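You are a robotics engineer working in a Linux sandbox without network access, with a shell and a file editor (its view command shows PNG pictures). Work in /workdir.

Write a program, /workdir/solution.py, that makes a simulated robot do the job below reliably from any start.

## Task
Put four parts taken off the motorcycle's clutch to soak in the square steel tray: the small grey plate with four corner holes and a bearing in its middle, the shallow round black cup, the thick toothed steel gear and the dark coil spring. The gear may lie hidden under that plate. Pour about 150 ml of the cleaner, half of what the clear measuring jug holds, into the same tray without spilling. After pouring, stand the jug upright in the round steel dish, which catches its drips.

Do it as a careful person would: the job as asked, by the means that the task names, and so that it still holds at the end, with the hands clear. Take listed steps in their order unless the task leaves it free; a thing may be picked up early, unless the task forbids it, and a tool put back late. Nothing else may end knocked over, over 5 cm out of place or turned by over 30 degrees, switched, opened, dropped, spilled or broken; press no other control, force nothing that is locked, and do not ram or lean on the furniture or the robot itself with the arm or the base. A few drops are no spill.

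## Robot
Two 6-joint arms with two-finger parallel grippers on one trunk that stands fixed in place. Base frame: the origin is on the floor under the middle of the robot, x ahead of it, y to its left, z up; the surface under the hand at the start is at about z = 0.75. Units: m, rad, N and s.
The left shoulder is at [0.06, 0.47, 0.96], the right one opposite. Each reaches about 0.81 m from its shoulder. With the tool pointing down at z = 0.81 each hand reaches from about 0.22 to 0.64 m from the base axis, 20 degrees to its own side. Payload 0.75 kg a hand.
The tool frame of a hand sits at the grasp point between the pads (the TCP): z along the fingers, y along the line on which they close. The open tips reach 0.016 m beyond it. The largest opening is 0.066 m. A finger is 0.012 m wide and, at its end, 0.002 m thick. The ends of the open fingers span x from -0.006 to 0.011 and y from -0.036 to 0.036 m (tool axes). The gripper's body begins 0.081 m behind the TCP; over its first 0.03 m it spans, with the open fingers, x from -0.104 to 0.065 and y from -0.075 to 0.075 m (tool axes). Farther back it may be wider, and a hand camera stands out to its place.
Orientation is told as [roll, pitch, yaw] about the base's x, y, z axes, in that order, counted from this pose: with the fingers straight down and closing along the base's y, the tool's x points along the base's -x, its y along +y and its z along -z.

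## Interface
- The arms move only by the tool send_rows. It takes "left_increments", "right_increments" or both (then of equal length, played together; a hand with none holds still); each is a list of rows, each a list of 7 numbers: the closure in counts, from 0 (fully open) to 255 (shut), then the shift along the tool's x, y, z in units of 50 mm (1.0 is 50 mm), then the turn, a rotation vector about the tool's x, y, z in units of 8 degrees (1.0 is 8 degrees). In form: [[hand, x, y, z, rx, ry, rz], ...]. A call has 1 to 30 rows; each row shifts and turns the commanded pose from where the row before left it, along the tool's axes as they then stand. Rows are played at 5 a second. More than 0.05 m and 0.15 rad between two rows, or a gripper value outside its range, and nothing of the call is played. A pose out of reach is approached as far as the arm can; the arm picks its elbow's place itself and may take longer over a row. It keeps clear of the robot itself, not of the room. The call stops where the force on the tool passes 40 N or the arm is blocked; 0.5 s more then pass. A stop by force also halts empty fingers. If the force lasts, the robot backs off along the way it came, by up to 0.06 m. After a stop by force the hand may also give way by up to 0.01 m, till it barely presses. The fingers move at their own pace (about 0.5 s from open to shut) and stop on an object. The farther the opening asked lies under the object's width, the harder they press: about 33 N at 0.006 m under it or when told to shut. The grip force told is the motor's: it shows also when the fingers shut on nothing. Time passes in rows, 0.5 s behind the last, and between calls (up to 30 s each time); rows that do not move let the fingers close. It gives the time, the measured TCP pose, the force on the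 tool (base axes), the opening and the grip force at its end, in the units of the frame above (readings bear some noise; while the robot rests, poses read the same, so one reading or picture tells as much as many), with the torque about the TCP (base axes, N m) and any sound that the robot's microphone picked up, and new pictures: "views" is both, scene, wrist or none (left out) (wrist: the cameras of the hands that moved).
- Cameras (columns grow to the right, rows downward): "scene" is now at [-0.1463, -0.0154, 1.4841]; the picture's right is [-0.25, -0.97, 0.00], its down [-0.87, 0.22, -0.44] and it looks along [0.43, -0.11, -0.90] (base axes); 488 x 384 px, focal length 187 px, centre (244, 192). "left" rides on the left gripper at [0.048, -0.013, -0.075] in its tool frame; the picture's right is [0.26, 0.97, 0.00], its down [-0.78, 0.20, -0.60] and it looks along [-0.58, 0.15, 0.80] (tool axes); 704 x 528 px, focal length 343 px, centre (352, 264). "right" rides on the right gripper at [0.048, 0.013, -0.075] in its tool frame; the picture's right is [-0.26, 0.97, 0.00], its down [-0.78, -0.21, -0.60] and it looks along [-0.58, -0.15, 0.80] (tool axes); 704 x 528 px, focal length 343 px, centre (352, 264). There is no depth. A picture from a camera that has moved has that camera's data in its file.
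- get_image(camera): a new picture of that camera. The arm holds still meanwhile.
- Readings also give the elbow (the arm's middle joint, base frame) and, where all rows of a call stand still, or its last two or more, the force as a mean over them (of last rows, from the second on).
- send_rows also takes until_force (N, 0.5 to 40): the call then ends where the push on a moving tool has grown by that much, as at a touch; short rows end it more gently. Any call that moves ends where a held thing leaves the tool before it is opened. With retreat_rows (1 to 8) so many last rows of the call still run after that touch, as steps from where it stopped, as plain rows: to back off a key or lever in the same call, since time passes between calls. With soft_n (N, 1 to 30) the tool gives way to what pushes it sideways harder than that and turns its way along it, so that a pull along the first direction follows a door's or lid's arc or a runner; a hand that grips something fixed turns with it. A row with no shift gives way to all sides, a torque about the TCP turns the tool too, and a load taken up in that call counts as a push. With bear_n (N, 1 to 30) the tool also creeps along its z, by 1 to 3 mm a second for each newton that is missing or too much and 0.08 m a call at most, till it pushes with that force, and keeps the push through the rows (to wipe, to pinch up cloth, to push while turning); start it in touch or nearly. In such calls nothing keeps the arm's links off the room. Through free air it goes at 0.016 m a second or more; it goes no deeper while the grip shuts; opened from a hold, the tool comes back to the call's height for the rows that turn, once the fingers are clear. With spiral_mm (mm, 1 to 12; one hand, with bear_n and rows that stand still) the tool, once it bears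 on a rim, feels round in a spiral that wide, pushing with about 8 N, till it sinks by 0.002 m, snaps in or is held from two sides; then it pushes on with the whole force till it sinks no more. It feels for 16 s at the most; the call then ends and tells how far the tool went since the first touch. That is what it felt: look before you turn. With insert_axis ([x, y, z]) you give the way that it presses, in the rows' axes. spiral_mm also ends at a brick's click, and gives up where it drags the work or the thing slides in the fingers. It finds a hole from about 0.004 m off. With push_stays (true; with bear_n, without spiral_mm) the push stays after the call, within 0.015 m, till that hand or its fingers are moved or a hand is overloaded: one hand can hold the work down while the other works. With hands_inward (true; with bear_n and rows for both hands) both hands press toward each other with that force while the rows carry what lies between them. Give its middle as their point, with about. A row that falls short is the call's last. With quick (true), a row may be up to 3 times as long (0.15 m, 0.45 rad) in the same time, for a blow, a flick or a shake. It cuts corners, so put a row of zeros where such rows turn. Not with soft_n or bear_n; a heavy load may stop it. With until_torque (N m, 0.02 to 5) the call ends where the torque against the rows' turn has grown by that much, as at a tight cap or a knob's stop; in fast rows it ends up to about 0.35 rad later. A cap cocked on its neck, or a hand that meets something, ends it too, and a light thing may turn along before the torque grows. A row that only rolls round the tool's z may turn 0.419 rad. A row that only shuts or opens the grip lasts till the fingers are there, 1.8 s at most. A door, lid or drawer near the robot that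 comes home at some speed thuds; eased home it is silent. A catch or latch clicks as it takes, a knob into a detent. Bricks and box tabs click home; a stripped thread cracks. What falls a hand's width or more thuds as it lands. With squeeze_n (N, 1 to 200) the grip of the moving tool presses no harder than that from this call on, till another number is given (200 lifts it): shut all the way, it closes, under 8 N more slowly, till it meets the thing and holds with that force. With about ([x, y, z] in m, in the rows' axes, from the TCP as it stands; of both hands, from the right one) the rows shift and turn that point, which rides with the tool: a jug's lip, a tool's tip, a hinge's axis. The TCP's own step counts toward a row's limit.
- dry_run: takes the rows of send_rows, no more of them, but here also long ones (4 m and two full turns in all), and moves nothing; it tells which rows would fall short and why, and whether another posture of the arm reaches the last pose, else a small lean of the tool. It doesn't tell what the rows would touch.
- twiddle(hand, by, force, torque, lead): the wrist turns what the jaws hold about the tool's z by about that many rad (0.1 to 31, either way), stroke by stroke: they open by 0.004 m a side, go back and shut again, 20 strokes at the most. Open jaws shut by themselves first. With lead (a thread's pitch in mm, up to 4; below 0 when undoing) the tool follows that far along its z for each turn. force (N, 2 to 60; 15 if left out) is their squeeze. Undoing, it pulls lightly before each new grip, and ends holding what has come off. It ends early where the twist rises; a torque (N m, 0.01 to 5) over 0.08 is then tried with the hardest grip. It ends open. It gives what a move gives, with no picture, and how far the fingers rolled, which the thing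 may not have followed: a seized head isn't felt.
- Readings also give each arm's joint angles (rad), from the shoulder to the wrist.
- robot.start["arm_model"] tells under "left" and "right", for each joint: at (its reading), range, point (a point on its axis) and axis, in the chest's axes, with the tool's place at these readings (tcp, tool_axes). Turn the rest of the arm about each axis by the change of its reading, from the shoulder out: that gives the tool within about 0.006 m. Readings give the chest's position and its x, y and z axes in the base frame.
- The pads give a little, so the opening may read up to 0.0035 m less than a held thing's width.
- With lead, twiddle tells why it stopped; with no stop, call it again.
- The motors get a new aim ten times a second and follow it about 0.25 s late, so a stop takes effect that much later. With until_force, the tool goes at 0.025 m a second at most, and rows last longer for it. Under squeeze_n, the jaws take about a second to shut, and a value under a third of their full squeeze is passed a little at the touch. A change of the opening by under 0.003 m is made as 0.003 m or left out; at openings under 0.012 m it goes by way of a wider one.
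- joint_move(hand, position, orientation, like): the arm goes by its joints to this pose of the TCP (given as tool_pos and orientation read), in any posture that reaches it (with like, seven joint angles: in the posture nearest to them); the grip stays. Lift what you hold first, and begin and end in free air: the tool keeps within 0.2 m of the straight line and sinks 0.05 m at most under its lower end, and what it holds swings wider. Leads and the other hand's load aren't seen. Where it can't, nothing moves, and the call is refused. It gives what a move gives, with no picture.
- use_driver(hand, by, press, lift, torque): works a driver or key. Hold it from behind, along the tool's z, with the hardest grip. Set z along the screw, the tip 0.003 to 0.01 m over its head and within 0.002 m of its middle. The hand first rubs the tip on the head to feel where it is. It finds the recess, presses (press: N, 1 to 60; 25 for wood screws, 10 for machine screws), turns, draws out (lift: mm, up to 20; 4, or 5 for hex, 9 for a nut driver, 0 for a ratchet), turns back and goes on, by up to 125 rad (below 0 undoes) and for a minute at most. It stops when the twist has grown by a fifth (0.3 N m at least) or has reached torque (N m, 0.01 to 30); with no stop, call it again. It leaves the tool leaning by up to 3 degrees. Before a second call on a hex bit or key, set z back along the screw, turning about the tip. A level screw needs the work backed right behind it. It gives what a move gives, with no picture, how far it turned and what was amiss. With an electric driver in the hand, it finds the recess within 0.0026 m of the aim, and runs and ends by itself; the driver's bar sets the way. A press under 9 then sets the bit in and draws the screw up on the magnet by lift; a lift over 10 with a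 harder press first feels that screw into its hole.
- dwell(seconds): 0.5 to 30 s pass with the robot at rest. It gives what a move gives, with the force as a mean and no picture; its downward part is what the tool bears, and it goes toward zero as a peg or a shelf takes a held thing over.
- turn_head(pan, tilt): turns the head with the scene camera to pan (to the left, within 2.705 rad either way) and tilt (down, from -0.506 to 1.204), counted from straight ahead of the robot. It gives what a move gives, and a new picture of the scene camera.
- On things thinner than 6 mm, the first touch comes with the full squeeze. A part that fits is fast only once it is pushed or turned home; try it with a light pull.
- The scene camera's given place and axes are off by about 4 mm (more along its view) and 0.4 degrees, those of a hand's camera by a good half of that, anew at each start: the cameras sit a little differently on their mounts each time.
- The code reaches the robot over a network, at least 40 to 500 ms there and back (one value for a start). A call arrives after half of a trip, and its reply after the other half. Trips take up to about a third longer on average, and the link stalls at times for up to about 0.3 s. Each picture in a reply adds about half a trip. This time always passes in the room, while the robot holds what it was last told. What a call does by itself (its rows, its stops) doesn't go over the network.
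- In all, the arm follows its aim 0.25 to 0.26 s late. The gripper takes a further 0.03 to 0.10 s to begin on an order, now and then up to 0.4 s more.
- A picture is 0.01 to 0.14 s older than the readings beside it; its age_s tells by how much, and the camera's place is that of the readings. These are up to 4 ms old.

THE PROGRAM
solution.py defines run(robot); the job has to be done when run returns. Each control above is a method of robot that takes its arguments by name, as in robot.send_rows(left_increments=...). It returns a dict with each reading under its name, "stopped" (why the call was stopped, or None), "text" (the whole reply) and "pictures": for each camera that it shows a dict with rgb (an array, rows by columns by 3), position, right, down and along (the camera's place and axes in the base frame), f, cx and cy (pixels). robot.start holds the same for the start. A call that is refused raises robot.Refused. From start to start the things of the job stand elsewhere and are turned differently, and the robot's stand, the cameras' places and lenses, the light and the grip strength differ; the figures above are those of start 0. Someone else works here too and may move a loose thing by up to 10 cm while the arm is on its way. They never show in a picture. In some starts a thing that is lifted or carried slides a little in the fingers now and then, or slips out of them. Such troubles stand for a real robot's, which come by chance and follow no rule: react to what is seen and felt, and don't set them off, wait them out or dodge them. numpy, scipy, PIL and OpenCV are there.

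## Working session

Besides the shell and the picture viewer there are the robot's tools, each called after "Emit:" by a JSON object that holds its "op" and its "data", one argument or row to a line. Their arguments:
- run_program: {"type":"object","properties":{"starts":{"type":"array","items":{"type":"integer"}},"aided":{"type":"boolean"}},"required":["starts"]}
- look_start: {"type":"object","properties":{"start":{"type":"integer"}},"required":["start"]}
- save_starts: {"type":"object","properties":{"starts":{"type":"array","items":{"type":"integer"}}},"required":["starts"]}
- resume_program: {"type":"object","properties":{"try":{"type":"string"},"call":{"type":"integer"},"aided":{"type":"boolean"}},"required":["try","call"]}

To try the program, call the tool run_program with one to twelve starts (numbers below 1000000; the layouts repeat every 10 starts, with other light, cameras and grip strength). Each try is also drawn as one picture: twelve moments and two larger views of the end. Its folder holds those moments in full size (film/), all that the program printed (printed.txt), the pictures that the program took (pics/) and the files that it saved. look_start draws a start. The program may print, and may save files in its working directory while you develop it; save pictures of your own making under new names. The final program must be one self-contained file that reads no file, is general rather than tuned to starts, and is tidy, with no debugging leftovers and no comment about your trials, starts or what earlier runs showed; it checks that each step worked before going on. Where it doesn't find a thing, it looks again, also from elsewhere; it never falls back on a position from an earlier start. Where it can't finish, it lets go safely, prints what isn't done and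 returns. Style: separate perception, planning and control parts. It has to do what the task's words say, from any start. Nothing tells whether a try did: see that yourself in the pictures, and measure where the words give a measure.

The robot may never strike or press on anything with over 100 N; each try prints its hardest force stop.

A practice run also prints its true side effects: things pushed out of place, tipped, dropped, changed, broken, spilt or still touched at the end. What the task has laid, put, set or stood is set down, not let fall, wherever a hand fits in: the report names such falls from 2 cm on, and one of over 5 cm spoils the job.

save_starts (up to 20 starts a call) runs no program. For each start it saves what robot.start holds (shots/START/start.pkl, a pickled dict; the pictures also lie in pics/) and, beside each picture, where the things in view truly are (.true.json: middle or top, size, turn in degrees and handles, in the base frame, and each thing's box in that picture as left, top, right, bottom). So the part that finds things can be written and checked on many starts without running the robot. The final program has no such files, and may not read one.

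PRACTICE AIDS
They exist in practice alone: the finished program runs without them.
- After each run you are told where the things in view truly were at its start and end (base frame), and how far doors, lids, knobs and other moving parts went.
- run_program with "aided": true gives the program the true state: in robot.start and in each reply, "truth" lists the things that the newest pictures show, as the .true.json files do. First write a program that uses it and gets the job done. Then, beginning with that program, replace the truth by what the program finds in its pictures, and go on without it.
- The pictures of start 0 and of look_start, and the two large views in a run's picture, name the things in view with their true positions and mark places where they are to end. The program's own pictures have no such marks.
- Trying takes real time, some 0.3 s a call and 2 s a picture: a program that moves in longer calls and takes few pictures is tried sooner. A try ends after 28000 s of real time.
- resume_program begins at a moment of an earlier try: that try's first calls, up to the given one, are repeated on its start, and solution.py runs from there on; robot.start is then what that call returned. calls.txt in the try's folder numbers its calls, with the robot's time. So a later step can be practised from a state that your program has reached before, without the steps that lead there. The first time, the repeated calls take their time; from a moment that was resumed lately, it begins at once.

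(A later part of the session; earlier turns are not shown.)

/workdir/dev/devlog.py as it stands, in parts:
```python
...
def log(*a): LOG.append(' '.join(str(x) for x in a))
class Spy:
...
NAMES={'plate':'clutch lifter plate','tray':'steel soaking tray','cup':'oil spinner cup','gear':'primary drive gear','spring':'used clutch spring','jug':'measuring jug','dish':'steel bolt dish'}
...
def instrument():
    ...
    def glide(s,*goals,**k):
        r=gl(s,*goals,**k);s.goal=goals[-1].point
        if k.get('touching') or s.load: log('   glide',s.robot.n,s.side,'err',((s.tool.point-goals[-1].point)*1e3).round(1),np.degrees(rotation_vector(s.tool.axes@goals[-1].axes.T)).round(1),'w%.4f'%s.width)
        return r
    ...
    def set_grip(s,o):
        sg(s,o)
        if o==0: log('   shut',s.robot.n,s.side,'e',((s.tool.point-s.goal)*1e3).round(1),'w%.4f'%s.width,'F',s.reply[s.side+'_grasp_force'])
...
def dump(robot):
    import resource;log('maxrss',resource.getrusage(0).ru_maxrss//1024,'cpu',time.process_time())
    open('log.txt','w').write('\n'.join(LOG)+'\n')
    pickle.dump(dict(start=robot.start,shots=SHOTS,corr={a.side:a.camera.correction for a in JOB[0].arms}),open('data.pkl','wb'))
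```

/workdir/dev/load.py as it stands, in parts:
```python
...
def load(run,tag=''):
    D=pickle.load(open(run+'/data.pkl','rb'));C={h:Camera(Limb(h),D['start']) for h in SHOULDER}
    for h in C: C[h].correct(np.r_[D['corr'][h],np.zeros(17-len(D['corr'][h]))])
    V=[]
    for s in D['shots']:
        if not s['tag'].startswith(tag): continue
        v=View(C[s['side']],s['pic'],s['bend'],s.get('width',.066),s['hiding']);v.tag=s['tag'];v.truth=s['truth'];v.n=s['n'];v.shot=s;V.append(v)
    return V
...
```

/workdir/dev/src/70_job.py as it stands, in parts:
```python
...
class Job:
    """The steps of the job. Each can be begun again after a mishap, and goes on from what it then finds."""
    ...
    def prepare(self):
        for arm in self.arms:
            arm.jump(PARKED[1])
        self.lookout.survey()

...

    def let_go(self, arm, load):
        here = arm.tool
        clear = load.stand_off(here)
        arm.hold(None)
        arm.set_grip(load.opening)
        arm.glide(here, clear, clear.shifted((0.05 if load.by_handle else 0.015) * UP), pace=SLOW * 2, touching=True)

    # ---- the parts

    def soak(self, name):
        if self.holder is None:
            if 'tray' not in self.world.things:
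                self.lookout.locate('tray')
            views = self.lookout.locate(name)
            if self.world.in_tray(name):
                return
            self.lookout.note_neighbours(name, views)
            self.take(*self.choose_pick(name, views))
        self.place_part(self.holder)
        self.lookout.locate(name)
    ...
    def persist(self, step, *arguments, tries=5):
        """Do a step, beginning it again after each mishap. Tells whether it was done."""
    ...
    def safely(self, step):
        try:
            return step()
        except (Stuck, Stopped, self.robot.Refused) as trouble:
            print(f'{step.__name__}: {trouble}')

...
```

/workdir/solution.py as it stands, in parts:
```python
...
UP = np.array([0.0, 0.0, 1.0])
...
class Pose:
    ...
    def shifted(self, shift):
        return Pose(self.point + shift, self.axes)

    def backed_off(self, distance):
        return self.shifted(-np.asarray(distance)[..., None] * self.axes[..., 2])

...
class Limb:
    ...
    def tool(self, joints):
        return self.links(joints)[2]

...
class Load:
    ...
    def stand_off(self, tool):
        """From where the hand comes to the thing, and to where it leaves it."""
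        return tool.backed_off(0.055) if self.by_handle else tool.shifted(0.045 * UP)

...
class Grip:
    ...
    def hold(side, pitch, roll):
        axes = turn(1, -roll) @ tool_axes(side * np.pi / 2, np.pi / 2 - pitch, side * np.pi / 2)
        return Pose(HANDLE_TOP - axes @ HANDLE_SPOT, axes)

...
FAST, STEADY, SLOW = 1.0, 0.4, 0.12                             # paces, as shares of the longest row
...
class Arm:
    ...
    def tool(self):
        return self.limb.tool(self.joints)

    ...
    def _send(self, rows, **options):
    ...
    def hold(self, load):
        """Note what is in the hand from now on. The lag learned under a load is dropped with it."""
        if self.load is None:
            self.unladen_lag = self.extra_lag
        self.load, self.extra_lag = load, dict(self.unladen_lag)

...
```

```bash
cd /workdir; cp -r dev/src dev/src_035; cat > /tmp/e.py <<'EOF'
import sys; sys.path.insert(0,'dev')
p='dev/src/70_job.py'; s=open(p).read()
old=s[s.index("    def let_go(self, arm, load):"):s.index("    # ---- the parts")]
new='''    def let_go(self, arm, load):
        """Open the fingers and leave. From the handle the hand rises only once they shut on nothing."""
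        here = arm.tool
        clear = load.stand_off(here)
        arm.hold(None)
        arm.set_grip(load.opening)
        if not load.by_handle:
            arm.glide(here, clear, clear.shifted(0.015 * UP), pace=SLOW * 2, touching=True)
            return
        for further in (0, 0.02, 0.04):
            arm.glide(clear.backed_off(further), pace=SLOW, touching=True)
            arm.set_grip(0)
            free = arm.width < load.least_width
            arm.set_grip(load.opening)
            if free:
                break
        arm.glide(arm.tool.shifted(0.05 * UP), pace=SLOW * 2, touching=True)

'''
s=s.replace(old,new); open(p,'w').write(s)
EOF
python3 /tmp/e.py
cat > dev/x23.py <<'EOF'
# jug only, with the squeeze weakened for a moment at chosen points
def run(robot):
    robot=Spy(robot);SPY.append(robot);instrument()
    mode=int(abs(robot.start['left_tool_pos'][0])*1e4)%2
    count={}
    def weaken(arm,why,n=2.5,secs=2):
        arm._send([[255,0,0,0,0,0,0]]*int(5*secs),squeeze_n=n);t=robot.truth[NAMES['jug']]
        log('!! weakened',why,'w%.4f'%arm.width,t.get('tilt'),t['centre']);print('weak',why,t.get('tilt'))
        arm._send([[255,0,0,0,0,0,0]]*8,squeeze_n=200)
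    def hook(cls,name,when,after=False):
        f=getattr(cls,name)
        def g(s,*a,**k):
            count[name]=count.get(name,0)+1
            hit=count[name] in when
            arm=JOB[0].holder
            if hit and not after and arm: weaken(arm,name+str(count[name]))
            r=f(s,*a,**k)
            if hit and after and JOB[0].holder: weaken(JOB[0].holder,name+str(count[name]))
            return r
        g.__name__=name;setattr(cls,name,g)
    if mode==0:
        hook(Job,'steady',(1,));hook(Job,'pour_portion',(1,),True)
    else:
        hook(Lookout,'measure',(1,));hook(Job,'stand_jug',(1,))
    print('mode',mode)
    try:
        job=Job(robot);job.prepare()
        print(job.persist(job.pour),job.persist(job.stand_jug));job.safely(job.park_free_arms)
    except Exception: print(traceback.format_exc()[-700:])
    finally: dump(robot)
EOF
dev/build.sh dev/devlog.py dev/x23.py; python3 -c "
import pickle
for i in range(20):
    s=pickle.load(open(f'shots/{i}/start.pkl','rb'));print(i,int(abs(s['left_tool_pos'][0])*1e4)%2,end='; ')"; python3 -m py_compile solution.py
```

```text
0 0; 1 1; 2 0; 3 0; 4 1; 5 1; 6 1; 7 0; 8 1; 9 0; 10 0; 11 1; 12 0; 13 1; 14 1; 15 0; 16 1; 17 1; 18 0; 19 0; 
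```

Emit:
{"op": "run_program", "data": {
  "starts": [2,5,6,7,12],
  "aided": true
}}

```text
start 2: the program ran to its end; ended at 1371 s after 576 calls; force stops 0; side effects: none; picture: runs/036_start2/film.png
truly, at the start (base frame, m): clutch lifter plate middle [0.582, 0.066, 0.774], turned -112.0 degrees; steel soaking tray middle [0.312, 0.25, 0.77], turned -4.0 degrees; oil spinner cup middle [0.535, 0.044, 0.76], turned -90.0 degrees; primary drive gear middle [0.589, 0.079, 0.76], turned -90.0 degrees; used clutch spring middle [0.522, 0.2, 0.759], turned -90.0 degrees; measuring jug middle [0.288, -0.021, 0.822], turned 101.0 degrees; steel bolt dish middle [0.513, -0.224, 0.766], turned 91.0 degrees; wire brush middle [0.215, -0.27, 0.77], turned 88.0 degrees; blue plastic scraper middle [0.324, -0.244, 0.761], turned 85.0 degrees; socket extension bar middle [0.594, 0.252, 0.763], turned -90.0 degrees; small nut middle [0.554, 0.393, 0.752], turned -80.0 degrees; low round stool middle [0.516, 0.553, 0.833], turned -90.0 degrees; steel socket middle [0.631, 0.122, 0.764], turned -163.0 degrees; short steel bar middle [0.656, 0.206, 0.755], turned -90.0 degrees; black side panel middle [0.603, 0.051, 0.762], turned -90.0 degrees; clutch flange bolt middle [0.636, 0.071, 0.758], turned 56.0 degrees
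truly, at the end (base frame, m): clutch lifter plate middle [0.582, 0.066, 0.774], turned -112.0 degrees; steel soaking tray middle [0.312, 0.25, 0.77], turned -4.0 degrees; oil spinner cup middle [0.535, 0.044, 0.76], turned -90.0 degrees; primary drive gear middle [0.589, 0.079, 0.76], turned -90.0 degrees; used clutch spring middle [0.522, 0.2, 0.759], turned -90.0 degrees; measuring jug middle [0.515, -0.235, 0.826], turned -84.0 degrees; steel bolt dish middle [0.513, -0.224, 0.766], turned 91.0 degrees; blue plastic scraper middle [0.324, -0.244, 0.761], turned 85.0 degrees; wire brush middle [0.215, -0.27, 0.77], turned 88.0 degrees; low round stool middle [0.516, 0.553, 0.833], turned -90.0 degrees; new friction plate middle [0.465, -0.498, 0.76], turned -57.0 degrees; new friction plate middle [0.465, -0.497, 0.757], turned -68.0 degrees; new friction plate middle [0.465, -0.496, 0.754], turned -79.0 degrees; new friction plate middle [0.465, -0.495, 0.751], turned -90.0 degrees; oily grey rag middle [0.24, -0.55, 0.758], its own corners [[0.301, -0.473, 0.751], [0.335, -0.562, 0.751], [0.211, -0.656, 0.751], [0.151, -0.539, 0.749]], 72% lying open
mode 0
weak steady1 35
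weak pour_portion1 16
pour : the jug hangs askew
True True

start 5: the program ran to its end; ended at 1520 s after 619 calls; force stops 0; side effects: oil jug tipped; spilled 145 ml or g; oil jug was dropped, not set down; something was spilt; picture: runs/036_start5/film.png
truly, at the start (base frame, m): clutch lifter plate middle [0.582, 0.066, 0.774], turned -112.0 degrees; steel soaking tray middle [0.321, 0.247, 0.77], turned 104.0 degrees; oil spinner cup middle [0.535, 0.044, 0.76], turned -90.0 degrees; primary drive gear middle [0.589, 0.079, 0.76], turned -90.0 degrees; used clutch spring middle [0.522, 0.2, 0.759], turned -90.0 degrees; measuring jug middle [0.281, 0.028, 0.822], turned 144.0 degrees; steel bolt dish middle [0.486, -0.257, 0.766], turned 138.0 degrees; wire brush middle [0.215, -0.27, 0.77], turned 88.0 degrees; blue plastic scraper middle [0.324, -0.244, 0.761], turned 85.0 degrees; socket extension bar middle [0.594, 0.252, 0.763], turned -90.0 degrees; small nut middle [0.554, 0.393, 0.752], turned -80.0 degrees; low round stool middle [0.516, 0.553, 0.833], turned -90.0 degrees
truly, at the end (base frame, m): clutch lifter plate middle [0.582, 0.066, 0.774], turned -112.0 degrees; steel soaking tray middle [0.321, 0.247, 0.77], turned 104.0 degrees; oil spinner cup middle [0.535, 0.044, 0.76], turned -90.0 degrees; primary drive gear middle [0.59, 0.079, 0.76], turned -90.0 degrees; used clutch spring middle [0.515, 0.127, 0.759], turned -36.0 degrees; measuring jug middle [0.513, 0.172, 0.8], turned -77.0 degrees; steel bolt dish middle [0.486, -0.257, 0.766], turned 138.0 degrees; blue plastic scraper middle [0.324, -0.244, 0.761], turned 85.0 degrees; low round stool middle [0.516, 0.553, 0.833], turned -90.0 degrees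; wire brush middle [0.215, -0.27, 0.77], turned 88.0 degrees; new friction plate middle [0.465, -0.498, 0.76], turned -57.0 degrees; new friction plate middle [0.465, -0.497, 0.757], turned -68.0 degrees; new friction plate middle [0.465, -0.496, 0.754], turned -79.0 degrees; new friction plate middle [0.465, -0.495, 0.751], turned -90.0 degrees; oily grey rag middle [0.24, -0.55, 0.758], its own corners [[0.301, -0.473, 0.751], [0.335, -0.562, 0.751], [0.211, -0.656, 0.751], [0.151, -0.539, 0.749]], 72% lying open; socket extension bar middle [0.596, 0.253, 0.763], turned -91.0 degrees
mode 1
weak measure1 17
pour : the jug hangs askew
weak stand_jug1 18
stand_jug : the left arm cannot reach along a straight line
stand_jug : the jug is not to be seen
stand_jug : the jug is not to be seen
stand_jug : the jug is not to be seen
stand_jug : the jug is not to be seen
True False

start 6: the program ran to its end; ended at 447 s after 190 calls; force stops 0; side effects: none; picture: runs/036_start6/film.png
truly, at the start (base frame, m): clutch lifter plate middle [0.632, 0.066, 0.774], turned -112.0 degrees; steel soaking tray middle [0.328, 0.212, 0.77], turned 63.0 degrees; oil spinner cup middle [0.585, 0.044, 0.76], turned -90.0 degrees; primary drive gear middle [0.639, 0.079, 0.76], turned -90.0 degrees; used clutch spring middle [0.572, 0.2, 0.759], turned -90.0 degrees; measuring jug middle [0.389, -0.1, 0.822], turned -90.0 degrees; steel bolt dish middle [0.524, -0.3, 0.766], turned 16.0 degrees; wire brush middle [0.265, -0.27, 0.77], turned 88.0 degrees; blue plastic scraper middle [0.374, -0.244, 0.761], turned 85.0 degrees
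truly, at the end (base frame, m): clutch lifter plate middle [0.632, 0.066, 0.774], turned -112.0 degrees; steel soaking tray middle [0.328, 0.212, 0.77], turned 63.0 degrees; oil spinner cup middle [0.585, 0.044, 0.76], turned -90.0 degrees; primary drive gear middle [0.639, 0.079, 0.76], turned -90.0 degrees; measuring jug middle [0.518, -0.308, 0.826], turned -128.0 degrees; steel bolt dish middle [0.524, -0.3, 0.766], turned 16.0 degrees; blue plastic scraper middle [0.374, -0.244, 0.761], turned 85.0 degrees; wire brush middle [0.265, -0.27, 0.77], turned 88.0 degrees; oily grey rag middle [0.29, -0.55, 0.758], its own corners [[0.351, -0.473, 0.751], [0.385, -0.562, 0.751], [0.261, -0.656, 0.751], [0.201, -0.539, 0.749]], 72% lying open; low round stool middle [0.566, 0.553, 0.833], turned -90.0 degrees; new friction plate middle [0.515, -0.498, 0.76], turned -57.0 degrees; new friction plate middle [0.515, -0.497, 0.757], turned -68.0 degrees; new friction plate middle [0.515, -0.496, 0.754], turned -79.0 degrees; new friction plate middle [0.515, -0.495, 0.751], turned -90.0 degrees
mode 1
weak measure1 3
weak stand_jug1 4
True True

start 7: the program ran to its end; ended at 357 s after 181 calls; force stops 0; side effects: spilled 15 ml or g; oil jug is still touched; something was spilt; picture: runs/036_start7/film.png
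truly, at the start (base frame, m): clutch lifter plate middle [0.632, 0.066, 0.774], turned -112.0 degrees; steel soaking tray middle [0.381, 0.102, 0.77], turned 5.0 degrees; oil spinner cup middle [0.585, 0.044, 0.76], turned -90.0 degrees; primary drive gear middle [0.639, 0.079, 0.76], turned -90.0 degrees; used clutch spring middle [0.572, 0.2, 0.759], turned -90.0 degrees; measuring jug middle [0.389, -0.1, 0.822], turned -90.0 degrees; steel bolt dish middle [0.564, -0.308, 0.766], turned -176.0 degrees; wire brush middle [0.265, -0.27, 0.77], turned 88.0 degrees; blue plastic scraper middle [0.374, -0.244, 0.761], turned 85.0 degrees; black side panel middle [0.653, 0.051, 0.762], turned -90.0 degrees; clutch flange bolt middle [0.667, 0.034, 0.757], turned 75.0 degrees; clutch flange bolt middle [0.683, 0.045, 0.757], turned 64.0 degrees; socket extension bar middle [0.644, 0.253, 0.763], turned -90.0 degrees; small washer middle [0.683, -0.225, 0.751], turned -90.0 degrees; clutch flange bolt middle [0.686, 0.057, 0.757], turned 61.0 degrees
truly, at the end (base frame, m): clutch lifter plate middle [0.632, 0.066, 0.774], turned -112.0 degrees; steel soaking tray middle [0.381, 0.102, 0.77], turned 5.0 degrees; oil spinner cup middle [0.585, 0.044, 0.76], turned -90.0 degrees; used clutch spring middle [0.572, 0.2, 0.759], turned -90.0 degrees; measuring jug middle [0.39, -0.08, 0.895], turned -89.0 degrees; steel bolt dish middle [0.564, -0.308, 0.766], turned -176.0 degrees; blue plastic scraper middle [0.374, -0.244, 0.761], turned 85.0 degrees; wire brush middle [0.265, -0.27, 0.77], turned 88.0 degrees; black side panel middle [0.653, 0.051, 0.762], turned -90.0 degrees; low round stool middle [0.565, 0.553, 0.833], turned -90.0 degrees; new friction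 plate middle [0.515, -0.498, 0.76], turned -57.0 degrees
mode 0
weak steady1 59
pour : stopped in row 1 (right hand): the held thing left the tool; the commanded pose is now the measured one
pour : no free way for the jug
pour : no free way for the jug
pour : no free way for the jug
pour : no free way for the jug
put_back: no free way for the jug
stand_jug : no free way for the jug
stand_jug : no free way for the jug
stand_jug : no free way for the jug
stand_jug : no free way for the jug
stand_jug : no free way for the jug
put_back: no free way for the jug
False False

start 12: the program ran to its end; ended at 921 s after 453 calls; force stops 0; side effects: oil jug is still touched; picture: runs/036_start12/film.png
truly, at the start (base frame, m): clutch lifter plate middle [0.582, 0.066, 0.774], turned -112.0 degrees; steel soaking tray middle [0.312, 0.25, 0.77], turned -4.0 degrees; oil spinner cup middle [0.535, 0.044, 0.76], turned -90.0 degrees; primary drive gear middle [0.589, 0.079, 0.76], turned -90.0 degrees; used clutch spring middle [0.522, 0.2, 0.759], turned -90.0 degrees; measuring jug middle [0.288, -0.021, 0.822], turned 101.0 degrees; steel bolt dish middle [0.513, -0.224, 0.766], turned 91.0 degrees; small nut middle [0.554, 0.393, 0.752], turned -80.0 degrees; low round stool middle [0.516, 0.553, 0.833], turned -90.0 degrees; socket extension bar middle [0.594, 0.252, 0.763], turned -90.0 degrees; wire brush middle [0.215, -0.27, 0.77], turned 88.0 degrees; blue plastic scraper middle [0.324, -0.244, 0.761], turned 85.0 degrees; short steel bar middle [0.656, 0.206, 0.755], turned -90.0 degrees; black side panel middle [0.603, 0.051, 0.762], turned -90.0 degrees; steel socket middle [0.631, 0.122, 0.764], turned -163.0 degrees; clutch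 flange bolt middle [0.617, 0.034, 0.757], turned 75.0 degrees
truly, at the end (base frame, m): clutch lifter plate middle [0.582, 0.066, 0.774], turned -112.0 degrees; steel soaking tray middle [0.312, 0.25, 0.77], turned -4.0 degrees; oil spinner cup middle [0.535, 0.044, 0.76], turned -90.0 degrees; primary drive gear middle [0.589, 0.079, 0.76], turned -90.0 degrees; used clutch spring middle [0.522, 0.2, 0.759], turned -90.0 degrees; measuring jug middle [0.409, 0.199, 0.89], turned -9.0 degrees; steel bolt dish middle [0.513, -0.224, 0.766], turned 91.0 degrees; socket extension bar middle [0.594, 0.252, 0.763], turned -90.0 degrees; steel socket middle [0.631, 0.122, 0.764], turned -163.0 degrees; black side panel middle [0.603, 0.051, 0.762], turned -90.0 degrees; short steel bar middle [0.656, 0.206, 0.755], turned -90.0 degrees; worn friction plate middle [0.739, 0.109, 0.757], turned -56.0 degrees; steel clutch plate middle [0.756, 0.114, 0.771], turned 46.0 degrees; steel clutch plate middle [0.751, 0.11, 0.76], turned -39.0 degrees; worn friction plate middle [0.755, 0.109, 0.764], turned -5.0 degrees; worn friction plate middle [0.759, 0.109, 0.769], turned 29.0 degrees
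mode 0
weak steady1 30
weak pour_portion1 29
pour : the jug hangs askew
pour : no free way for the jug
pour : no free way for the jug
pour : no free way for the jug
pour : no free way for the jug
put_back: no free way for the jug
stand_jug : no free way for the jug
stand_jug : no free way for the jug
stand_jug : no free way for the jug
stand_jug : no free way for the jug
stand_jug : no free way for the jug
put_back: no free way for the jug
False False
```

```bash
cd /workdir; echo == 5; sed -n '/!! weakened stand/,$p' runs/036_start5/log.txt | cut -c1-170 | head -50; echo == 5 before; grep -B28 '!! weakened stand' runs/036_start5/log.txt | cut -c1-170
```

```text
== 5
!! weakened stand_jug1 w0.0149 18 [0.279, 0.127, 0.878]
   ~seat jug 192 [-19.  86.  -6.] t 15 w0.0131
> 192 502s stand_jug 
> 192 502s bring_jug dish
> 194 510s return_jug left
> 194 510s carry left Plan(0.01 [0.217 0.049 0.948] h-109 l1.68)
   ~seat jug 196 [-22.  86.  -9.] t 17 w0.0130
> 196 528s steady left
> 196 528s gauge left
   203 refit_jug V60+3 [0.2876 0.0232 0.8115] y-31 t1.3 = [0.2551 0.0421 0.7983] y-35 t17.2 f0.35  
      true tilt 17 [0.262, 0.034, 0.872] model [0.2876 0.0232 0.8115] y-31 t1.3
   203 jug_contents V60+3 [0.2551 0.0421 0.7983] y-35 t17.2 = None  
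   glide 205 left err [0.8 0.1 0.1] [-0.2 -0.4 -0. ] w0.0129
> 205 548s set_down left [0.221  0.0579 0.8793] y167 t77.7
   glide 206 left err [-0.1 -0.1 -0.1] [ 0.2 -0.1  0.3] w0.0129
   glide 207 left err [0.  0.3 1.6] [-0.4 -0.   0.1] w0.0129
   ~FREE measuring jug @207-208 [0.283, 0.028, 0.823] -> [0.285, 0.025, 0.823] y 143.0 t 0 [[0.2, 0.06, 0.9], [0.34, -0.37, 1.1]]
   ~FREE measuring jug @208-209 [0.285, 0.025, 0.823] -> [0.269, 0.035, 0.838] y 137.0 t 18 [[0.2, 0.06, 0.93], [0.34, -0.37, 1.1]]
   glide 209 left err [ 0.4  0.9 -5.2] [0.5 0.6 0.4] w0.0302
   ~FREE measuring jug @209-210 [0.269, 0.035, 0.838] -> [0.489, 0.368, 1.041] y -115.0 t 42 [[0.48, 0.32, 1.13], [0.34, -0.37, 1.1]]
   ~FREE used clutch spring @210-211 [0.522, 0.2, 0.759] -> [0.516, 0.126, 0.759] y -36.0 t 90 [[0.35, 0.37, 1.09], [0.34, -0.37, 1.1]]
   ~FREE measuring jug @210-211 [0.489, 0.368, 1.041] -> [0.513, 0.172, 0.8] y -77.0 t 86 [[0.35, 0.37, 1.09], [0.34, -0.37, 1.1]]
> 212 564s stand_jug 
> 212 564s locate jug
   223 sightings jug V63+5 1.000 =   
> 223 582s overview -0.100
   257 sightings jug V68+14 0.600 =   
   267 sightings jug V82+5 1.000 =   
> 267 689s overview 0.100
   301 sightings jug V87+14 0.600 =   
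   311 sightings jug V101+5 1.000 =   
> 312 801s stand_jug 
> 312 801s locate jug
   322 sightings jug V106+5 1.000 =   
> 322 817s overview -0.100
   356 sightings jug V111+14 0.600 =   
   366 sightings jug V125+5 1.000 =   
> 366 923s overview 0.100
   400 sightings jug V130+14 0.600 =   
   410 sightings jug V144+5 1.000 =   
> 411 1034s stand_jug 
> 411 1034s locate jug
   421 sightings jug V149+5 1.000 =   
> 421 1050s overview -0.100
   455 sightings jug V154+14 0.600 =   
   465 sightings jug V168+5 1.000 =   
> 465 1156s overview 0.100
   499 sightings jug V173+14 0.600 =   
   509 sightings jug V187+5 1.000 =   
> 510 1267s stand_jug 
== 5 before
      true tilt 0 [0.283, 0.144, 0.895] model [0.2843 0.1617 0.8227] y71 t0.4
   157 jug_contents V47+3 [0.285  0.1605 0.8229] y71 t0.2 = 199.790  
> 157 412s gauge left 2
   167 refit_jug V50+3 [0.2839 0.1594 0.8218] y72 t0.3 = [0.2824 0.1605 0.8213] y74 t0.6 f0.30  
      true tilt 1 [0.282, 0.143, 0.894] model [0.2839 0.1594 0.8218] y72 t0.3
   167 jug_contents V50+3 [0.2824 0.1605 0.8213] y74 t0.6 = 189.215  
   167 slid [-0.0254  0.1513 -0.0098] y158 t84.6 [-0.0274  0.1518 -0.0132] y158 t84.0 = False  
> 167 436s pour_portion left 0.010 [0.2859 0.1593 0.82  ] y70 t0.0 1.030 1.194
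> 167 436s watch tray left
   unmoved tray V53+1 f0.38 [-1.   0.6  0. ]
   unmoved tray V53+1 f0.38 [-1.   0.6  0. ]
   glide 172 left err [ 0.1  0.1 -0.4] [-0.9  0.1  0.2] w0.0101
   ~seat jug 173 [-37.  78.  -5.] t 58 w0.0101
   glide 173 left err [0.5 0.8 0.1] [ 0.6  0.1 -0. ] w0.0101
   glide 174 left err [-1.  -0.6  0.6] [ 0.  -0.1 -0.1] w0.0101
   tipped [0.2547 0.0749 0.8677] y69 t68.4 true 68 [0.277, 0.132, 0.909] [0.801, 1.018]
   glide 177 left err [-0.2  0.6 -0.1] [ 0.  -0.3  0.1] w0.0099
> 177 474s measure left
> 177 474s gauge left 0
   184 refit_jug V54+3 [0.286  0.1598 0.8201] y70 t0.1 = [0.2825 0.1622 0.8199] y71 t0.6 f0.35  
      true tilt 0 [0.282, 0.145, 0.892] model [0.286  0.1598 0.8201] y70 t0.1
   184 jug_contents V54+3 [0.2825 0.1622 0.8199] y71 t0.6 = 133.151  
> 184 487s gauge left 1
   190 refit_jug V57+3 [0.2826 0.1623 0.8201] y71 t0.6 = [0.2826 0.1621 0.8196] y70 t0.5 f0.38  
      true tilt 0 [0.282, 0.144, 0.892] model [0.2826 0.1623 0.8201] y71 t0.6
   190 jug_contents V57+3 [0.2826 0.1621 0.8196] y70 t0.5 = 137.859  
   ~seat jug 191 [-14.  85.  -6.] t 18 w0.0149
   WEAK 191 jug 5.3 0.0149
!! weakened stand_jug1 w0.0149 18 [0.279, 0.127, 0.878]
```

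```bash
cd /workdir; echo == 7; sed -n '/> .* take right/,$p' runs/036_start7/log.txt | cut -c1-170 | head -50; echo == 12; sed -n '/!! weakened pour/,$p' runs/036_start12/log.txt | cut -c1-170 | head -40
```

```text
== 7
> 60 150s take right Plan(0.79 [ 0.406 -0.159  0.88 ] h1 l1.44)
> 64 159s watch jug right
   unmoved jug V25+1 f0.34 [-2.9 -0.2  0. ]
   unmoved jug V25+1 f0.34 [-2.9 -0.2  0. ]
   glide 69 right err [ 0.6  0.8 -0.9] [-0.1 -0.  -0.1] w0.0299
   shut 70 right e [1.8 0.8 1.3] w0.0092 F 30.8
> 70 173s lift right 0.815
   ~seat jug 71 [-46.  71. -12.] t 6 w0.0085
   glide 71 right err [ -0.6  -3.5 -13.1] [-2.   1.  -0.4] w0.0085
   ~seat jug 73 [ 19.  93. -13.] t 59 w0.0143
   WEAK 73 jug 1.6 0.0143
!! weakened steady1 w0.0143 59 [0.383, -0.161, 0.857]
   ~seat jug 74 [ 16.  92. -18.] t 58 w0.0101
   STOP 74 stopped in row 1 (right hand): the held thing left the tool; the commanded pose is now the measured one
> 74 181s lift right 0.815
   glide 75 right err [-0.3 -0.5  5.3] [ 1.1 -0.2 -0.1] w0.0101
> 77 185s steady right
> 77 185s gauge right
   85 refit_jug V26+3 [ 0.3883 -0.0842  0.8213] y91 t4.0 = [ 0.3682 -0.2057  0.8173] y89 t59.1 f0.36  
      true tilt 58 [0.379, -0.156, 0.866] model [ 0.3883 -0.0842  0.8213] y91 t4.0
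   85 jug_contents V26+3 [ 0.3682 -0.2057  0.8173] y89 t59.1 = None  
> 86 200s lift right 0.805
   glide 87 right err [ 0.7 -2.4  0.9] [ 0.1 -0.2 -0.2] w0.0101
   ~seat jug 88 [ 13.  88. -21.] t 2 w0.0099
   glide 88 right err [ 0.4  2.4 -1.2] [-0.8 -0.   0.2] w0.0099
> 88 208s gauge right
   95 refit_jug V29+3 [ 0.3967 -0.0644  0.813 ] y89 t0.5 = [ 0.3909 -0.0633  0.8124] y92 t2.0 f0.36  
      true tilt 2 [0.389, -0.081, 0.885] model [ 0.3967 -0.0644  0.813 ] y89 t0.5
   95 jug_contents V29+3 [ 0.3909 -0.0633  0.8124] y92 t2.0 = 285.781  
> 95 217s pour 
> 95 217s bring_jug tray
> 96 220s return_jug right
> 96 220s carry right Plan(-inf )
> 96 220s lift right 0.815
   glide 97 right err [-0.4 -0.5 -3.9] [-1.5  0.  -0.5] w0.0099
> 97 222s steady right
> 97 222s gauge right
   105 refit_jug V32+3 [ 0.3922 -0.0659  0.8131] y92 t2.4 = [ 0.3929 -0.0673  0.8132] y92 t2.6 f0.38  
      true tilt 3 [0.389, -0.082, 0.886] model [ 0.3922 -0.0659  0.8131] y92 t2.4
   105 jug_contents V32+3 [ 0.3929 -0.0673  0.8132] y92 t2.6 = 280.829  
> 105 232s pour 
> 105 232s bring_jug tray
> 106 236s return_jug right
> 106 236s carry right Plan(-inf )
> 106 236s lift right 0.815
   glide 107 right err [0.2 0.  1.6] [ 0.  -0.1  0. ] w0.0099
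> 107 238s steady right
> 107 238s gauge right
   115 refit_jug V35+3 [ 0.3933 -0.0661  0.8206] y92 t2.4 = [ 0.3933 -0.0665  0.8202] y91 t2.4 f0.40  
      true tilt 2 [0.39, -0.081, 0.893] model [ 0.3933 -0.0661  0.8206] y92 t2.4
== 12
!! weakened pour_portion1 w0.0157 29 [0.444, 0.199, 0.874]
   ~seat jug 259 [-30. -87.  -9.] t 27 w0.0129
> 259 556s measure left
> 259 556s gauge left 0
   266 refit_jug V76+3 [0.4084 0.2132 0.8224] y160 t1.2 = [0.4679 0.2093 0.8051] y169 t26.3 f0.29  
      true tilt 26 [0.44, 0.206, 0.877] model [0.4084 0.2132 0.8224] y160 t1.2
   266 jug_contents V76+3 [0.4679 0.2093 0.8051] y169 t26.3 = None  
> 266 570s lift left 0.815
   glide 267 left err [0.  1.1 0.7] [0.1 0.6 0.1] w0.0129
> 268 579s steady left
> 268 579s gauge left
   276 refit_jug V79+3 [0.4668 0.211  0.8396] y170 t26.0 = [0.4645 0.2147 0.84  ] y170 t26.2 f0.29  
      true tilt 26 [0.439, 0.207, 0.911] model [0.4668 0.211  0.8396] y170 t26.0
   276 jug_contents V79+3 [0.4645 0.2147 0.84  ] y170 t26.2 = None  
> 277 598s lift left 0.805
   glide 278 left err [-2.3  0.5 -0.3] [-0.7 -0.7 -0.2] w0.0129
   glide 279 left err [ 0.4  0.2 -1.1] [ 0.  -0.5  0.3] w0.0129
> 279 603s gauge left
   ~seat jug 281 [-29. -90.  -9.] t 1 w0.0129
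   286 refit_jug V82+3 [0.4013 0.2012 0.8138] y170 t0.5 = [0.4019 0.2008 0.8119] y170 t0.9 f0.21  
      true tilt 1 [0.408, 0.201, 0.887] model [0.4013 0.2012 0.8138] y170 t0.5
   293 refit_jug V85+3 [0.4014 0.2018 0.8135] y170 t0.6 = [0.403  0.2002 0.8139] y171 t1.0 f0.25  
      true tilt 0 [0.408, 0.201, 0.886] model [0.4014 0.2018 0.8135] y170 t0.6
   293 jug_contents V85+3 [0.403  0.2002 0.8139] y171 t1.0 = 208.471  
> 293 624s pour 
> 293 624s bring_jug tray
> 294 631s return_jug left
> 294 631s carry left Plan(-inf )
> 294 631s lift left 0.815
   glide 295 left err [0.2 0.  2. ] [ 0.1 -0.  -0.1] w0.0129
> 295 632s steady left
> 295 632s gauge left
   303 refit_jug V88+3 [0.4052 0.2006 0.8192] y171 t1.4 = [0.4024 0.1996 0.8231] y174 t1.8 f0.21  
      true tilt 0 [0.409, 0.202, 0.892] model [0.4052 0.2006 0.8192] y171 t1.4
   309 refit_jug V91+3 [0.4051 0.2007 0.8194] y171 t1.4 = [0.4034 0.2018 0.8189] y173 t1.2 f0.22  
      true tilt 0 [0.409, 0.202, 0.892] model [0.4051 0.2007 0.8194] y171 t1.4
   309 jug_contents V91+3 [0.4034 0.2018 0.8189] y173 t1.2 = 216.208  
> 309 654s pour 
> 309 654s bring_jug tray
> 310 660s return_jug left
```

```bash
cd /workdir; grep -H -E "WEAK|STOP|SOUND" runs/0{1,2}*/log.txt runs/03[0-4]*/log.txt 2>/dev/null | sed 's/runs\///; s/\/log.txt//' | cut -c1-140 | head -50; echo; for d in runs/034*; do echo $d $(grep "~seat jug" $d/log.txt | sed -E 's/.*jug ([0-9]+) (\[.*\]) t ([0-9]+) w(.*)/\1:\2t\3/' | tr -s ' ' | tr '\n' ' ' | cut -c1-330); done
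```

```text
014_start2:   STOP 93 stopped in row 11 (left hand): the held thing left the tool; the commanded pose is now the measured one
014_start2:   STOP 310 stopped in row 7 (right hand): the force on the tool passed its limit at 40 N (the readings are from after the stop);
014_start2:   STOP 318 stopped in row 7 (right hand): the force on the tool passed its limit at 40 N (the readings are from after the stop);
014_start2:   STOP 326 stopped in row 6 (right hand): the force on the tool passed its limit at 40 N (the readings are from after the stop);
014_start2:   STOP 334 stopped in row 7 (right hand): the force on the tool passed its limit at 40 N (the readings are from after the stop);
014_start2:   STOP 342 stopped in row 8 (right hand): the force on the tool passed its limit at 40 N (the readings are from after the stop);
014_start5:   STOP 267 stopped in row 14 (right hand): the force on the tool passed its limit at 40 N (the readings are from after the stop)
022_start31:   STOP 55 stopped in row 8 (left hand): the held thing left the tool; the commanded pose is now the measured one
027_start48:   STOP 59 stopped in row 11 (left hand): the held thing left the tool; the commanded pose is now the measured one
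029_start64:   STOP 150 stopped in row 7 (left hand): the force on the tool passed its limit at 40 N (the readings are from after the stop);
030_start76:   STOP 378 stopped in row 3 (right hand): the force on the tool passed its limit at 52 N (the readings are from after the stop)
033_start70:   WEAK 74 jug 8.5 0.0113
033_start70:   WEAK 75 jug 7.8 0.0113
033_start70:   WEAK 76 jug 7.2 0.0116
033_start70:   WEAK 77 jug 7.5 0.0116
033_start70:   WEAK 78 jug 5.6 0.0151
033_start70:   WEAK 79 jug 5.3 0.0151
033_start70:   WEAK 80 jug 4.0 0.0154
033_start70:   WEAK 81 jug 4.6 0.0154
033_start70:   WEAK 82 jug 3.3 0.0158
033_start70:   WEAK 83 jug 3.6 0.0158
033_start70:   WEAK 114 jug 13.4 0.0141
033_start70:   WEAK 115 jug 13.6 0.0141
033_start70:   WEAK 116 jug 9.1 0.0181
033_start76:   WEAK 73 jug 8.7 0.0082
033_start76:   WEAK 74 jug 8.8 0.0084
033_start76:   WEAK 75 jug 8.0 0.012
033_start76:   WEAK 76 jug 7.0 0.0122
033_start76:   WEAK 77 jug 4.5 0.0143
033_start76:   WEAK 78 jug 4.5 0.0145
033_start76:   WEAK 79 jug 4.7 0.0145
033_start76:   WEAK 80 jug 4.4 0.0145
033_start76:   WEAK 81 jug 2.2 0.0145
033_start76:   WEAK 82 jug 2.3 0.0145
033_start76:   STOP 83 stopped in row 1 (right hand): the held thing left the tool; the commanded pose is now the measured one
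034_start78:   STOP 55 stopped in row 10 (left hand): the held thing left the tool; the commanded pose is now the measured one
034_start85:   STOP 53 stopped in row 8 (left hand): the held thing left the tool; the commanded pose is now the measured one

runs/034_start72 226:[-2. 67. 63.]t0 227:[ 2. 63. 64.]t1 254:[-54. -71. -9.]t8 264:[-58. -71. -5.]t1 293:[-57. -66. -6.]t27 294:[-56. -63. -7.]t53 297:[-59. -65. -7.]t32 298:[-58. -69. -7.]t1 319:[-58. -65. -8.]t30 320:[-56. -62. -8.]t58 323:[-58. -65. -8.]t34 324:[-59. -71. -8.]t2 340:[-56. -70. -11.]t1 405:[-55. 71. 3.]t4 416:[-57. 71. -2.]t2
runs/034_start73 221:[-47. 69. -5.]t4 253:[-45. 71. -6.]t26 255:[-49. 73. -5.]t63 257:[-47. 70. -5.]t29 259:[-46. 67. -5.]t2 277:[-46. 70. -5.]t27 279:[-49. 73. -6.]t67 281:[-48. 70. -5.]t31 313:[-47. 67. -7.]t0
runs/034_start76 236:[-46. 71. -6.]t6 289:[-48. 68. -6.]t26 294:[-49. 64. -5.]t6 316:[-51. 67. -5.]t64 321:[-48. 65. -5.]t1 338:[-50. 68. -5.]t58 342:[-50. 64. -5.]t2
runs/034_start77 223:[-46. 71. -12.]t8 257:[-49. 72. -13.]t64 260:[-48. 69. -13.]t2 285:[-47. 72. -13.]t56 290:[-47. 69. -13.]t3 306:[-40. 69. -13.]t1
runs/034_start78 254:[-49. 70. 1.]t10 286:[-51. 69. -2.]t26 310:[-51. 68. -5.]t56
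runs/034_start79 222:[-58. 72. -15.]t4 232:[-61. 74. -12.]t1 253:[-63. 65. -12.]t23 254:[-62. 60. -12.]t50 257:[-64. 64. -12.]t27 258:[-63. 71. -12.]t3 284:[-64. 64. -11.]t28 285:[-61. 59. -11.]t54 288:[-64. 63. -11.]t31 289:[-64. 70. -11.]t0 307:[-63. 63. -11.]t30 308:[-60. 59. -12.]t57 311:[-63. 62. -12.]t32 312:[-64. 70. -11.]t1
runs/034_start85 250:[-51. 70. -3.]t5 261:[-48. 70. -6.]t7 343:[-50. 69. -8.]t3 416:[ 3. 54. 63.]t0 420:[ 3. 51. 63.]t0 451:[-48. 70. -5.]t4
```

```bash
cd /workdir; cat dev/load.py; cat dev/src/40_world.py
```

```text
import sys,pickle,glob,time;sys.path.insert(0,'dev')
exec(open('dev/sol.py').read());exec(open('dev/devlog.py').read())
from mont import mont
def load(run,tag=''):
    D=pickle.load(open(run+'/data.pkl','rb'));C={h:Camera(Limb(h),D['start']) for h in SHOULDER}
    for h in C: C[h].correct(np.r_[D['corr'][h],np.zeros(17-len(D['corr'][h]))])
    V=[]
    for s in D['shots']:
        if not s['tag'].startswith(tag): continue
        v=View(C[s['side']],s['pic'],s['bend'],s.get('width',.066),s['hiding']);v.tag=s['tag'];v.truth=s['truth'];v.n=s['n'];v.shot=s;V.append(v)
    return V
RUNS=['runs/010_start1']+sorted(glob.glob('runs/011_*'))
def flat(v,o,a,b,n,res,gamma=.7):
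    I,J=np.meshgrid(np.arange(n),np.arange(n),indexing='ij')
    P=o+(I[...,None]-n/2)*res*np.array(a)+(J[...,None]-n/2)*res*np.array(b)
    im=cv2.remap(v.rgb.astype(np.float32)/255,v.project(P).astype(np.float32),None,cv2.INTER_CUBIC).clip(0,1)
    return np.ascontiguousarray((255*im[...,::-1]**gamma).astype(np.uint8))
def ticks(im,res):
    n=len(im);s=int(round(.01/res))
    for k in range(n//2%s,n,s):
        im[k,n//2%s::s]=(0,0,255) if k==n//2 else (0,255,255);im[k,n//2]=(0,0,255);im[k,:4]=im[-4:,k]=(0,255,255)
    return im
def bgr(v,g=.8): return np.ascontiguousarray((255*(v.rgb[...,::-1]/255)**g).astype(np.uint8))
# ======================================================================================
# Planning: free space, paths and viewpoints
# ======================================================================================

class Stuck(Exception):
    """A step of the job cannot be done."""


@dataclass(frozen=True)
class Prism:
    """An upright box with rounded corners in a thing's frame; hollow where it has a wall."""
    half: tuple
    corner: float
    bottom: float
    top: float
    x: float = 0.0
    wall: float = 0.0

    def distance(self, points):
        beyond = np.abs(points[..., :2] - [self.x, 0]) - self.half + self.corner
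        level = norm(np.maximum(beyond, 0)) + np.minimum(beyond.max(-1), 0) - self.corner
        if self.wall:
            level = np.abs(level + self.wall / 2) - self.wall / 2
        upright = np.maximum(points[..., 2] - self.top, self.bottom - points[..., 2])
        return np.hypot(np.maximum(level, 0), np.maximum(upright, 0)) + np.minimum(np.maximum(level, upright), 0)


def disc(radius, bottom, top, x=0.0):
    return Prism((radius, radius), radius, bottom, top, x)


SOLIDS = {
    'tray': [Prism((0.088, 0.088), 0.02, -0.1, 0.04, wall=0.008)],
    'dish': [Prism((0.078, 0.078), 0.078, -0.1, 0.031, wall=0.016)],
    'jug': [disc(0.053, 0, 0.05), disc(0.056, 0.05, 0.11), disc(0.06, 0.11, 0.145), disc(0.016, 0.125, 0.145, 0.055),
            Prism((0.006, 0.01), 0.003, 0.03, 0.13, -0.096), Prism((0.023, 0.01), 0.003, 0.121, 0.135, -0.078)],
    'plate': [Prism((0.0275, 0.0275), 0.008, 0, 0.005), disc(0.017, 0, 0.012)],
    'cup': [disc(0.028, 0, 0.015)],
    'gear': [disc(0.029, 0, 0.015)],
    'spring': [Prism((0.017, 0.009), 0.002, 0, 0.018)],
}
DECK = Prism((0.5, 1.0), 0.0, 0.0, DECK_TOP, DECK_FRONT - 0.5)
SURVEYED = Prism((1.0, 0.38), 0.0, -1.0, 2.0, WORK_AREA[1] - 1.0)
SURROUNDINGS_TOP = 0.93         # beside the surveyed strip, taller things may stand


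class World:
    """What is known of the scene: the pose of each thing's foot, and where the arms are."""

    def __init__(self):
        self.things = {}
        self.limbs = {side: Limb(side) for side in SHOULDER}

    def put(self, name, pose):
        """Note a thing's pose. What lies in the tray goes with it."""
        if name == 'tray' and name in self.things:
            last = self.things[name]
            pose = standing(pose.point, last.heading() + wrap(4 * (pose.heading() - last.heading())) / 4)
            for inside in filter(self.in_tray, set(self.things) - {name}):
                self.things[inside] = pose @ last.inverse() @ self.things[inside]
        self.things[name] = pose

    def imagined(self, **things):
        """A copy in which some things stand elsewhere and both arms are parked."""
        other = copy.deepcopy(self)
        other.things.update(things)
        for limb in other.limbs.values():
            limb.posture = PARKED[1]
        return other

    def in_tray(self, name):
        spot = (self.things['tray'].inverse() @ self.things[name]).point
        return np.abs(spot[:2]).max() < 0.078 and spot[2] < 0.03

    def distance(self, points, ground=FLOOR, without=()):
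        nearest = np.minimum(points[..., 2] - ground, DECK.distance(points))
        for name, pose in self.things.items():
            if name not in without:
                local = (points - pose.point) @ pose.axes
                for solid in SOLIDS[name]:
                    nearest = np.minimum(nearest, solid.distance(local))
        return nearest

    def other_arm(self, limb):
        """A few spheres that cover the other arm."""
        other = self.limbs['right' if limb.side == 'left' else 'left']
        centres, radii = other.spheres(other.posture)
        keep = (radii > 0.02) | (np.arange(len(radii)) % 4 == 0)
        return centres[keep], np.maximum(radii[keep], 0.015)

    def clearance(self, limb, joints, opening=FULL_OPENING, ground=FLOOR, without=()):
        """The arm's least distance from things and from the other arm, for each posture."""
        centres, radii = limb.spheres(joints, opening)
        return np.minimum((self.distance(centres, ground, without) - radii).min(-1), self._arm_gap(limb, centres, radii))

    def headroom(self, limb, joints):
        """The arm's height above whatever unknown thing may lie under it, for each posture."""
        centres, radii = limb.spheres(joints)
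        centres, radii = centres[..., :-7, :], radii[:-7]
        beside = np.clip((SURVEYED.distance(centres) + radii) / 0.04, 0, 1)
        return (centres[..., 2] - radii - CLUTTER_TOP - beside * (SURROUNDINGS_TOP - CLUTTER_TOP)).min(-1)

    def _arm_gap(self, limb, centres, radii):
        keep = (radii > 0.02) | (np.arange(len(radii)) % 4 == 0)
        centres, gaps = centres[..., keep, :], np.inf
        squares = (centres ** 2).sum(-1)
        for other, size in zip(*self.other_arm(limb)):
            gaps = np.minimum(gaps, np.sqrt(np.abs(squares - 2 * centres @ other + other @ other)) - size)
        return (gaps - radii[keep]).min(-1) - 0.02


def joint_line(*postures):
    """A dense path through postures."""
    legs = [np.linspace(a, b, 2 + int(np.abs(b - a).dot([30, 30, 20, 8, 10, 6])))[1:]
            for a, b in zip(postures, postures[1:])]
    return np.concatenate(legs)


def tool_line(limb, joints, *goals):
    """A dense path that takes the tool straight through poses, or None where the arm cannot."""
    legs, start = [], limb.tool(joints)
    for goal in goals:
        length = norm(goal.point - start.point) / 0.004 + norm(rotation_vector(start.axes.T @ goal.axes)) / 0.03
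        legs.append(limb.solve(start.towards(goal, np.linspace(0, 1, 2 + int(length))[1:]), bend_of(joints)))
        start = goal
    path = np.concatenate(legs)
    smooth = np.abs(np.diff(path, axis=0, prepend=[joints])).max() < 0.3
    return path if smooth and comfort(path).min() > -0.05 else None


def free_path(world, limb, start, goal, opening):
    """A short path between two postures that keeps well clear of everything, lifting the arm where needed."""
    def raised(joints, angle):
        return joints - [0, angle, 0, 0, 0, 0]

    def drawn_in(joints):
        return np.r_[joints[0], -0.1, 1.7, joints[3:]]

    lifts = (0.0, 0.1, 0.22, 0.4)
    routes = [(raised(start, a), raised(goal, b)) for a, b in sorted(itertools.product(lifts, lifts), key=sum)]
    routes += [(raised(start, a), drawn_in(start), drawn_in(goal), raised(goal, a)) for a in (0.0, 0.22)]
    best, best_shortfall = None, np.inf
    for route in routes:
        path = np.vstack([start, joint_line(start, *route, goal)])
        clear = world.clearance(limb, path, opening)
        high = world.headroom(limb, path)
        tips = limb.tool(path).point
        want_clear, want_high = [
            np.minimum(wish, np.minimum(value[0] + 0.3 * norm(tips - tips[0]), value[-1] + 0.3 * norm(tips - tips[-1])))
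            for value, wish in ((clear, 0.035), (high, 0.015))]
        shortfall = max((want_clear - clear).max(), (want_high - high).max())
        if shortfall < best_shortfall and clear.min() > min(0.004, clear[0] - 0.002):
            best, best_shortfall = path, shortfall
        if best_shortfall < 0.004:
            break
    if best is None:
        raise Stuck(f'no free path for the {limb.side} arm')
    return best


def blocked_sight(eyes, target, centres, radii):
    """Whether spheres stand between each eye and the target."""
    sight = (target - eyes)[:, None]
    share = np.clip(((centres - eyes[:, None]) * sight).sum(-1) / (sight ** 2).sum(-1), 0, 1)
    return (norm(eyes[:, None] + share[..., None] * sight - centres) < radii + 0.02).any(1)


def viewpoints(world, camera, subject, count, distances, elevations, seed=0):
    """Postures from which a camera sees the subject's points whole, near, and from different sides."""
    limb, target = camera.limb, subject.mean(0)
    start = limb.posture
    draw = np.random.default_rng(seed).uniform
    tries = 30000
    axes = tool_axes(bearing(target - limb.base.point) + draw(-1.9, 1.9, tries), draw(-0.5, 1.5, tries), draw(-3.1, 3.1, tries))
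    pixels = np.c_[draw(0.3, 0.7, tries) * camera.width, draw(0.12, 0.8, tries) * camera.height]
    sight = apply(axes @ camera.mount.axes, unit(camera.rays(pixels)))
    distance, elevation = draw(*distances, tries), np.arcsin(-sight[:, 2])
    eyes = Pose(target - distance[:, None] * sight, axes @ camera.mount.axes)
    joints = limb.solve(eyes @ camera.mount.inverse(), bend_of(start))
    keep = np.flatnonzero((comfort(joints) > 0.15) & (elevation > elevations[0]) & (elevation < elevations[1]))
    seen = sample(camera.free, camera.pixels(eyes[keep].inverse().carry(subject))).mean(1)
    merit = 6 * seen - distance[keep] / distances[1] - 0.08 * np.abs(joints[keep] - start).max(1)
    order = np.argsort(-merit)[:500]
    keep, merit = keep[order], merit[order]
    if not len(keep):
        return []
    safe = (world.headroom(limb, joints[keep]) > 0.02) & (world.clearance(limb, joints[keep]) > 0.04)
    merit = np.where(safe, merit - 3 * blocked_sight(eyes.point[keep], target, *world.other_arm(limb)), -np.inf)
    chosen = []
    while len(chosen) < count and np.isfinite(merit.max()):
        best = keep[np.argmax(merit)]
        chosen.append(joints[best])
        angle = np.arccos(np.clip(sight[keep] @ sight[best], -1, 1))
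        merit = merit - 2 * np.maximum(0, 1 - angle / 0.35) - 0.05 * np.abs(joints[keep] - joints[best]).max(1)
        merit[keep == best] = -np.inf
    return chosen
```

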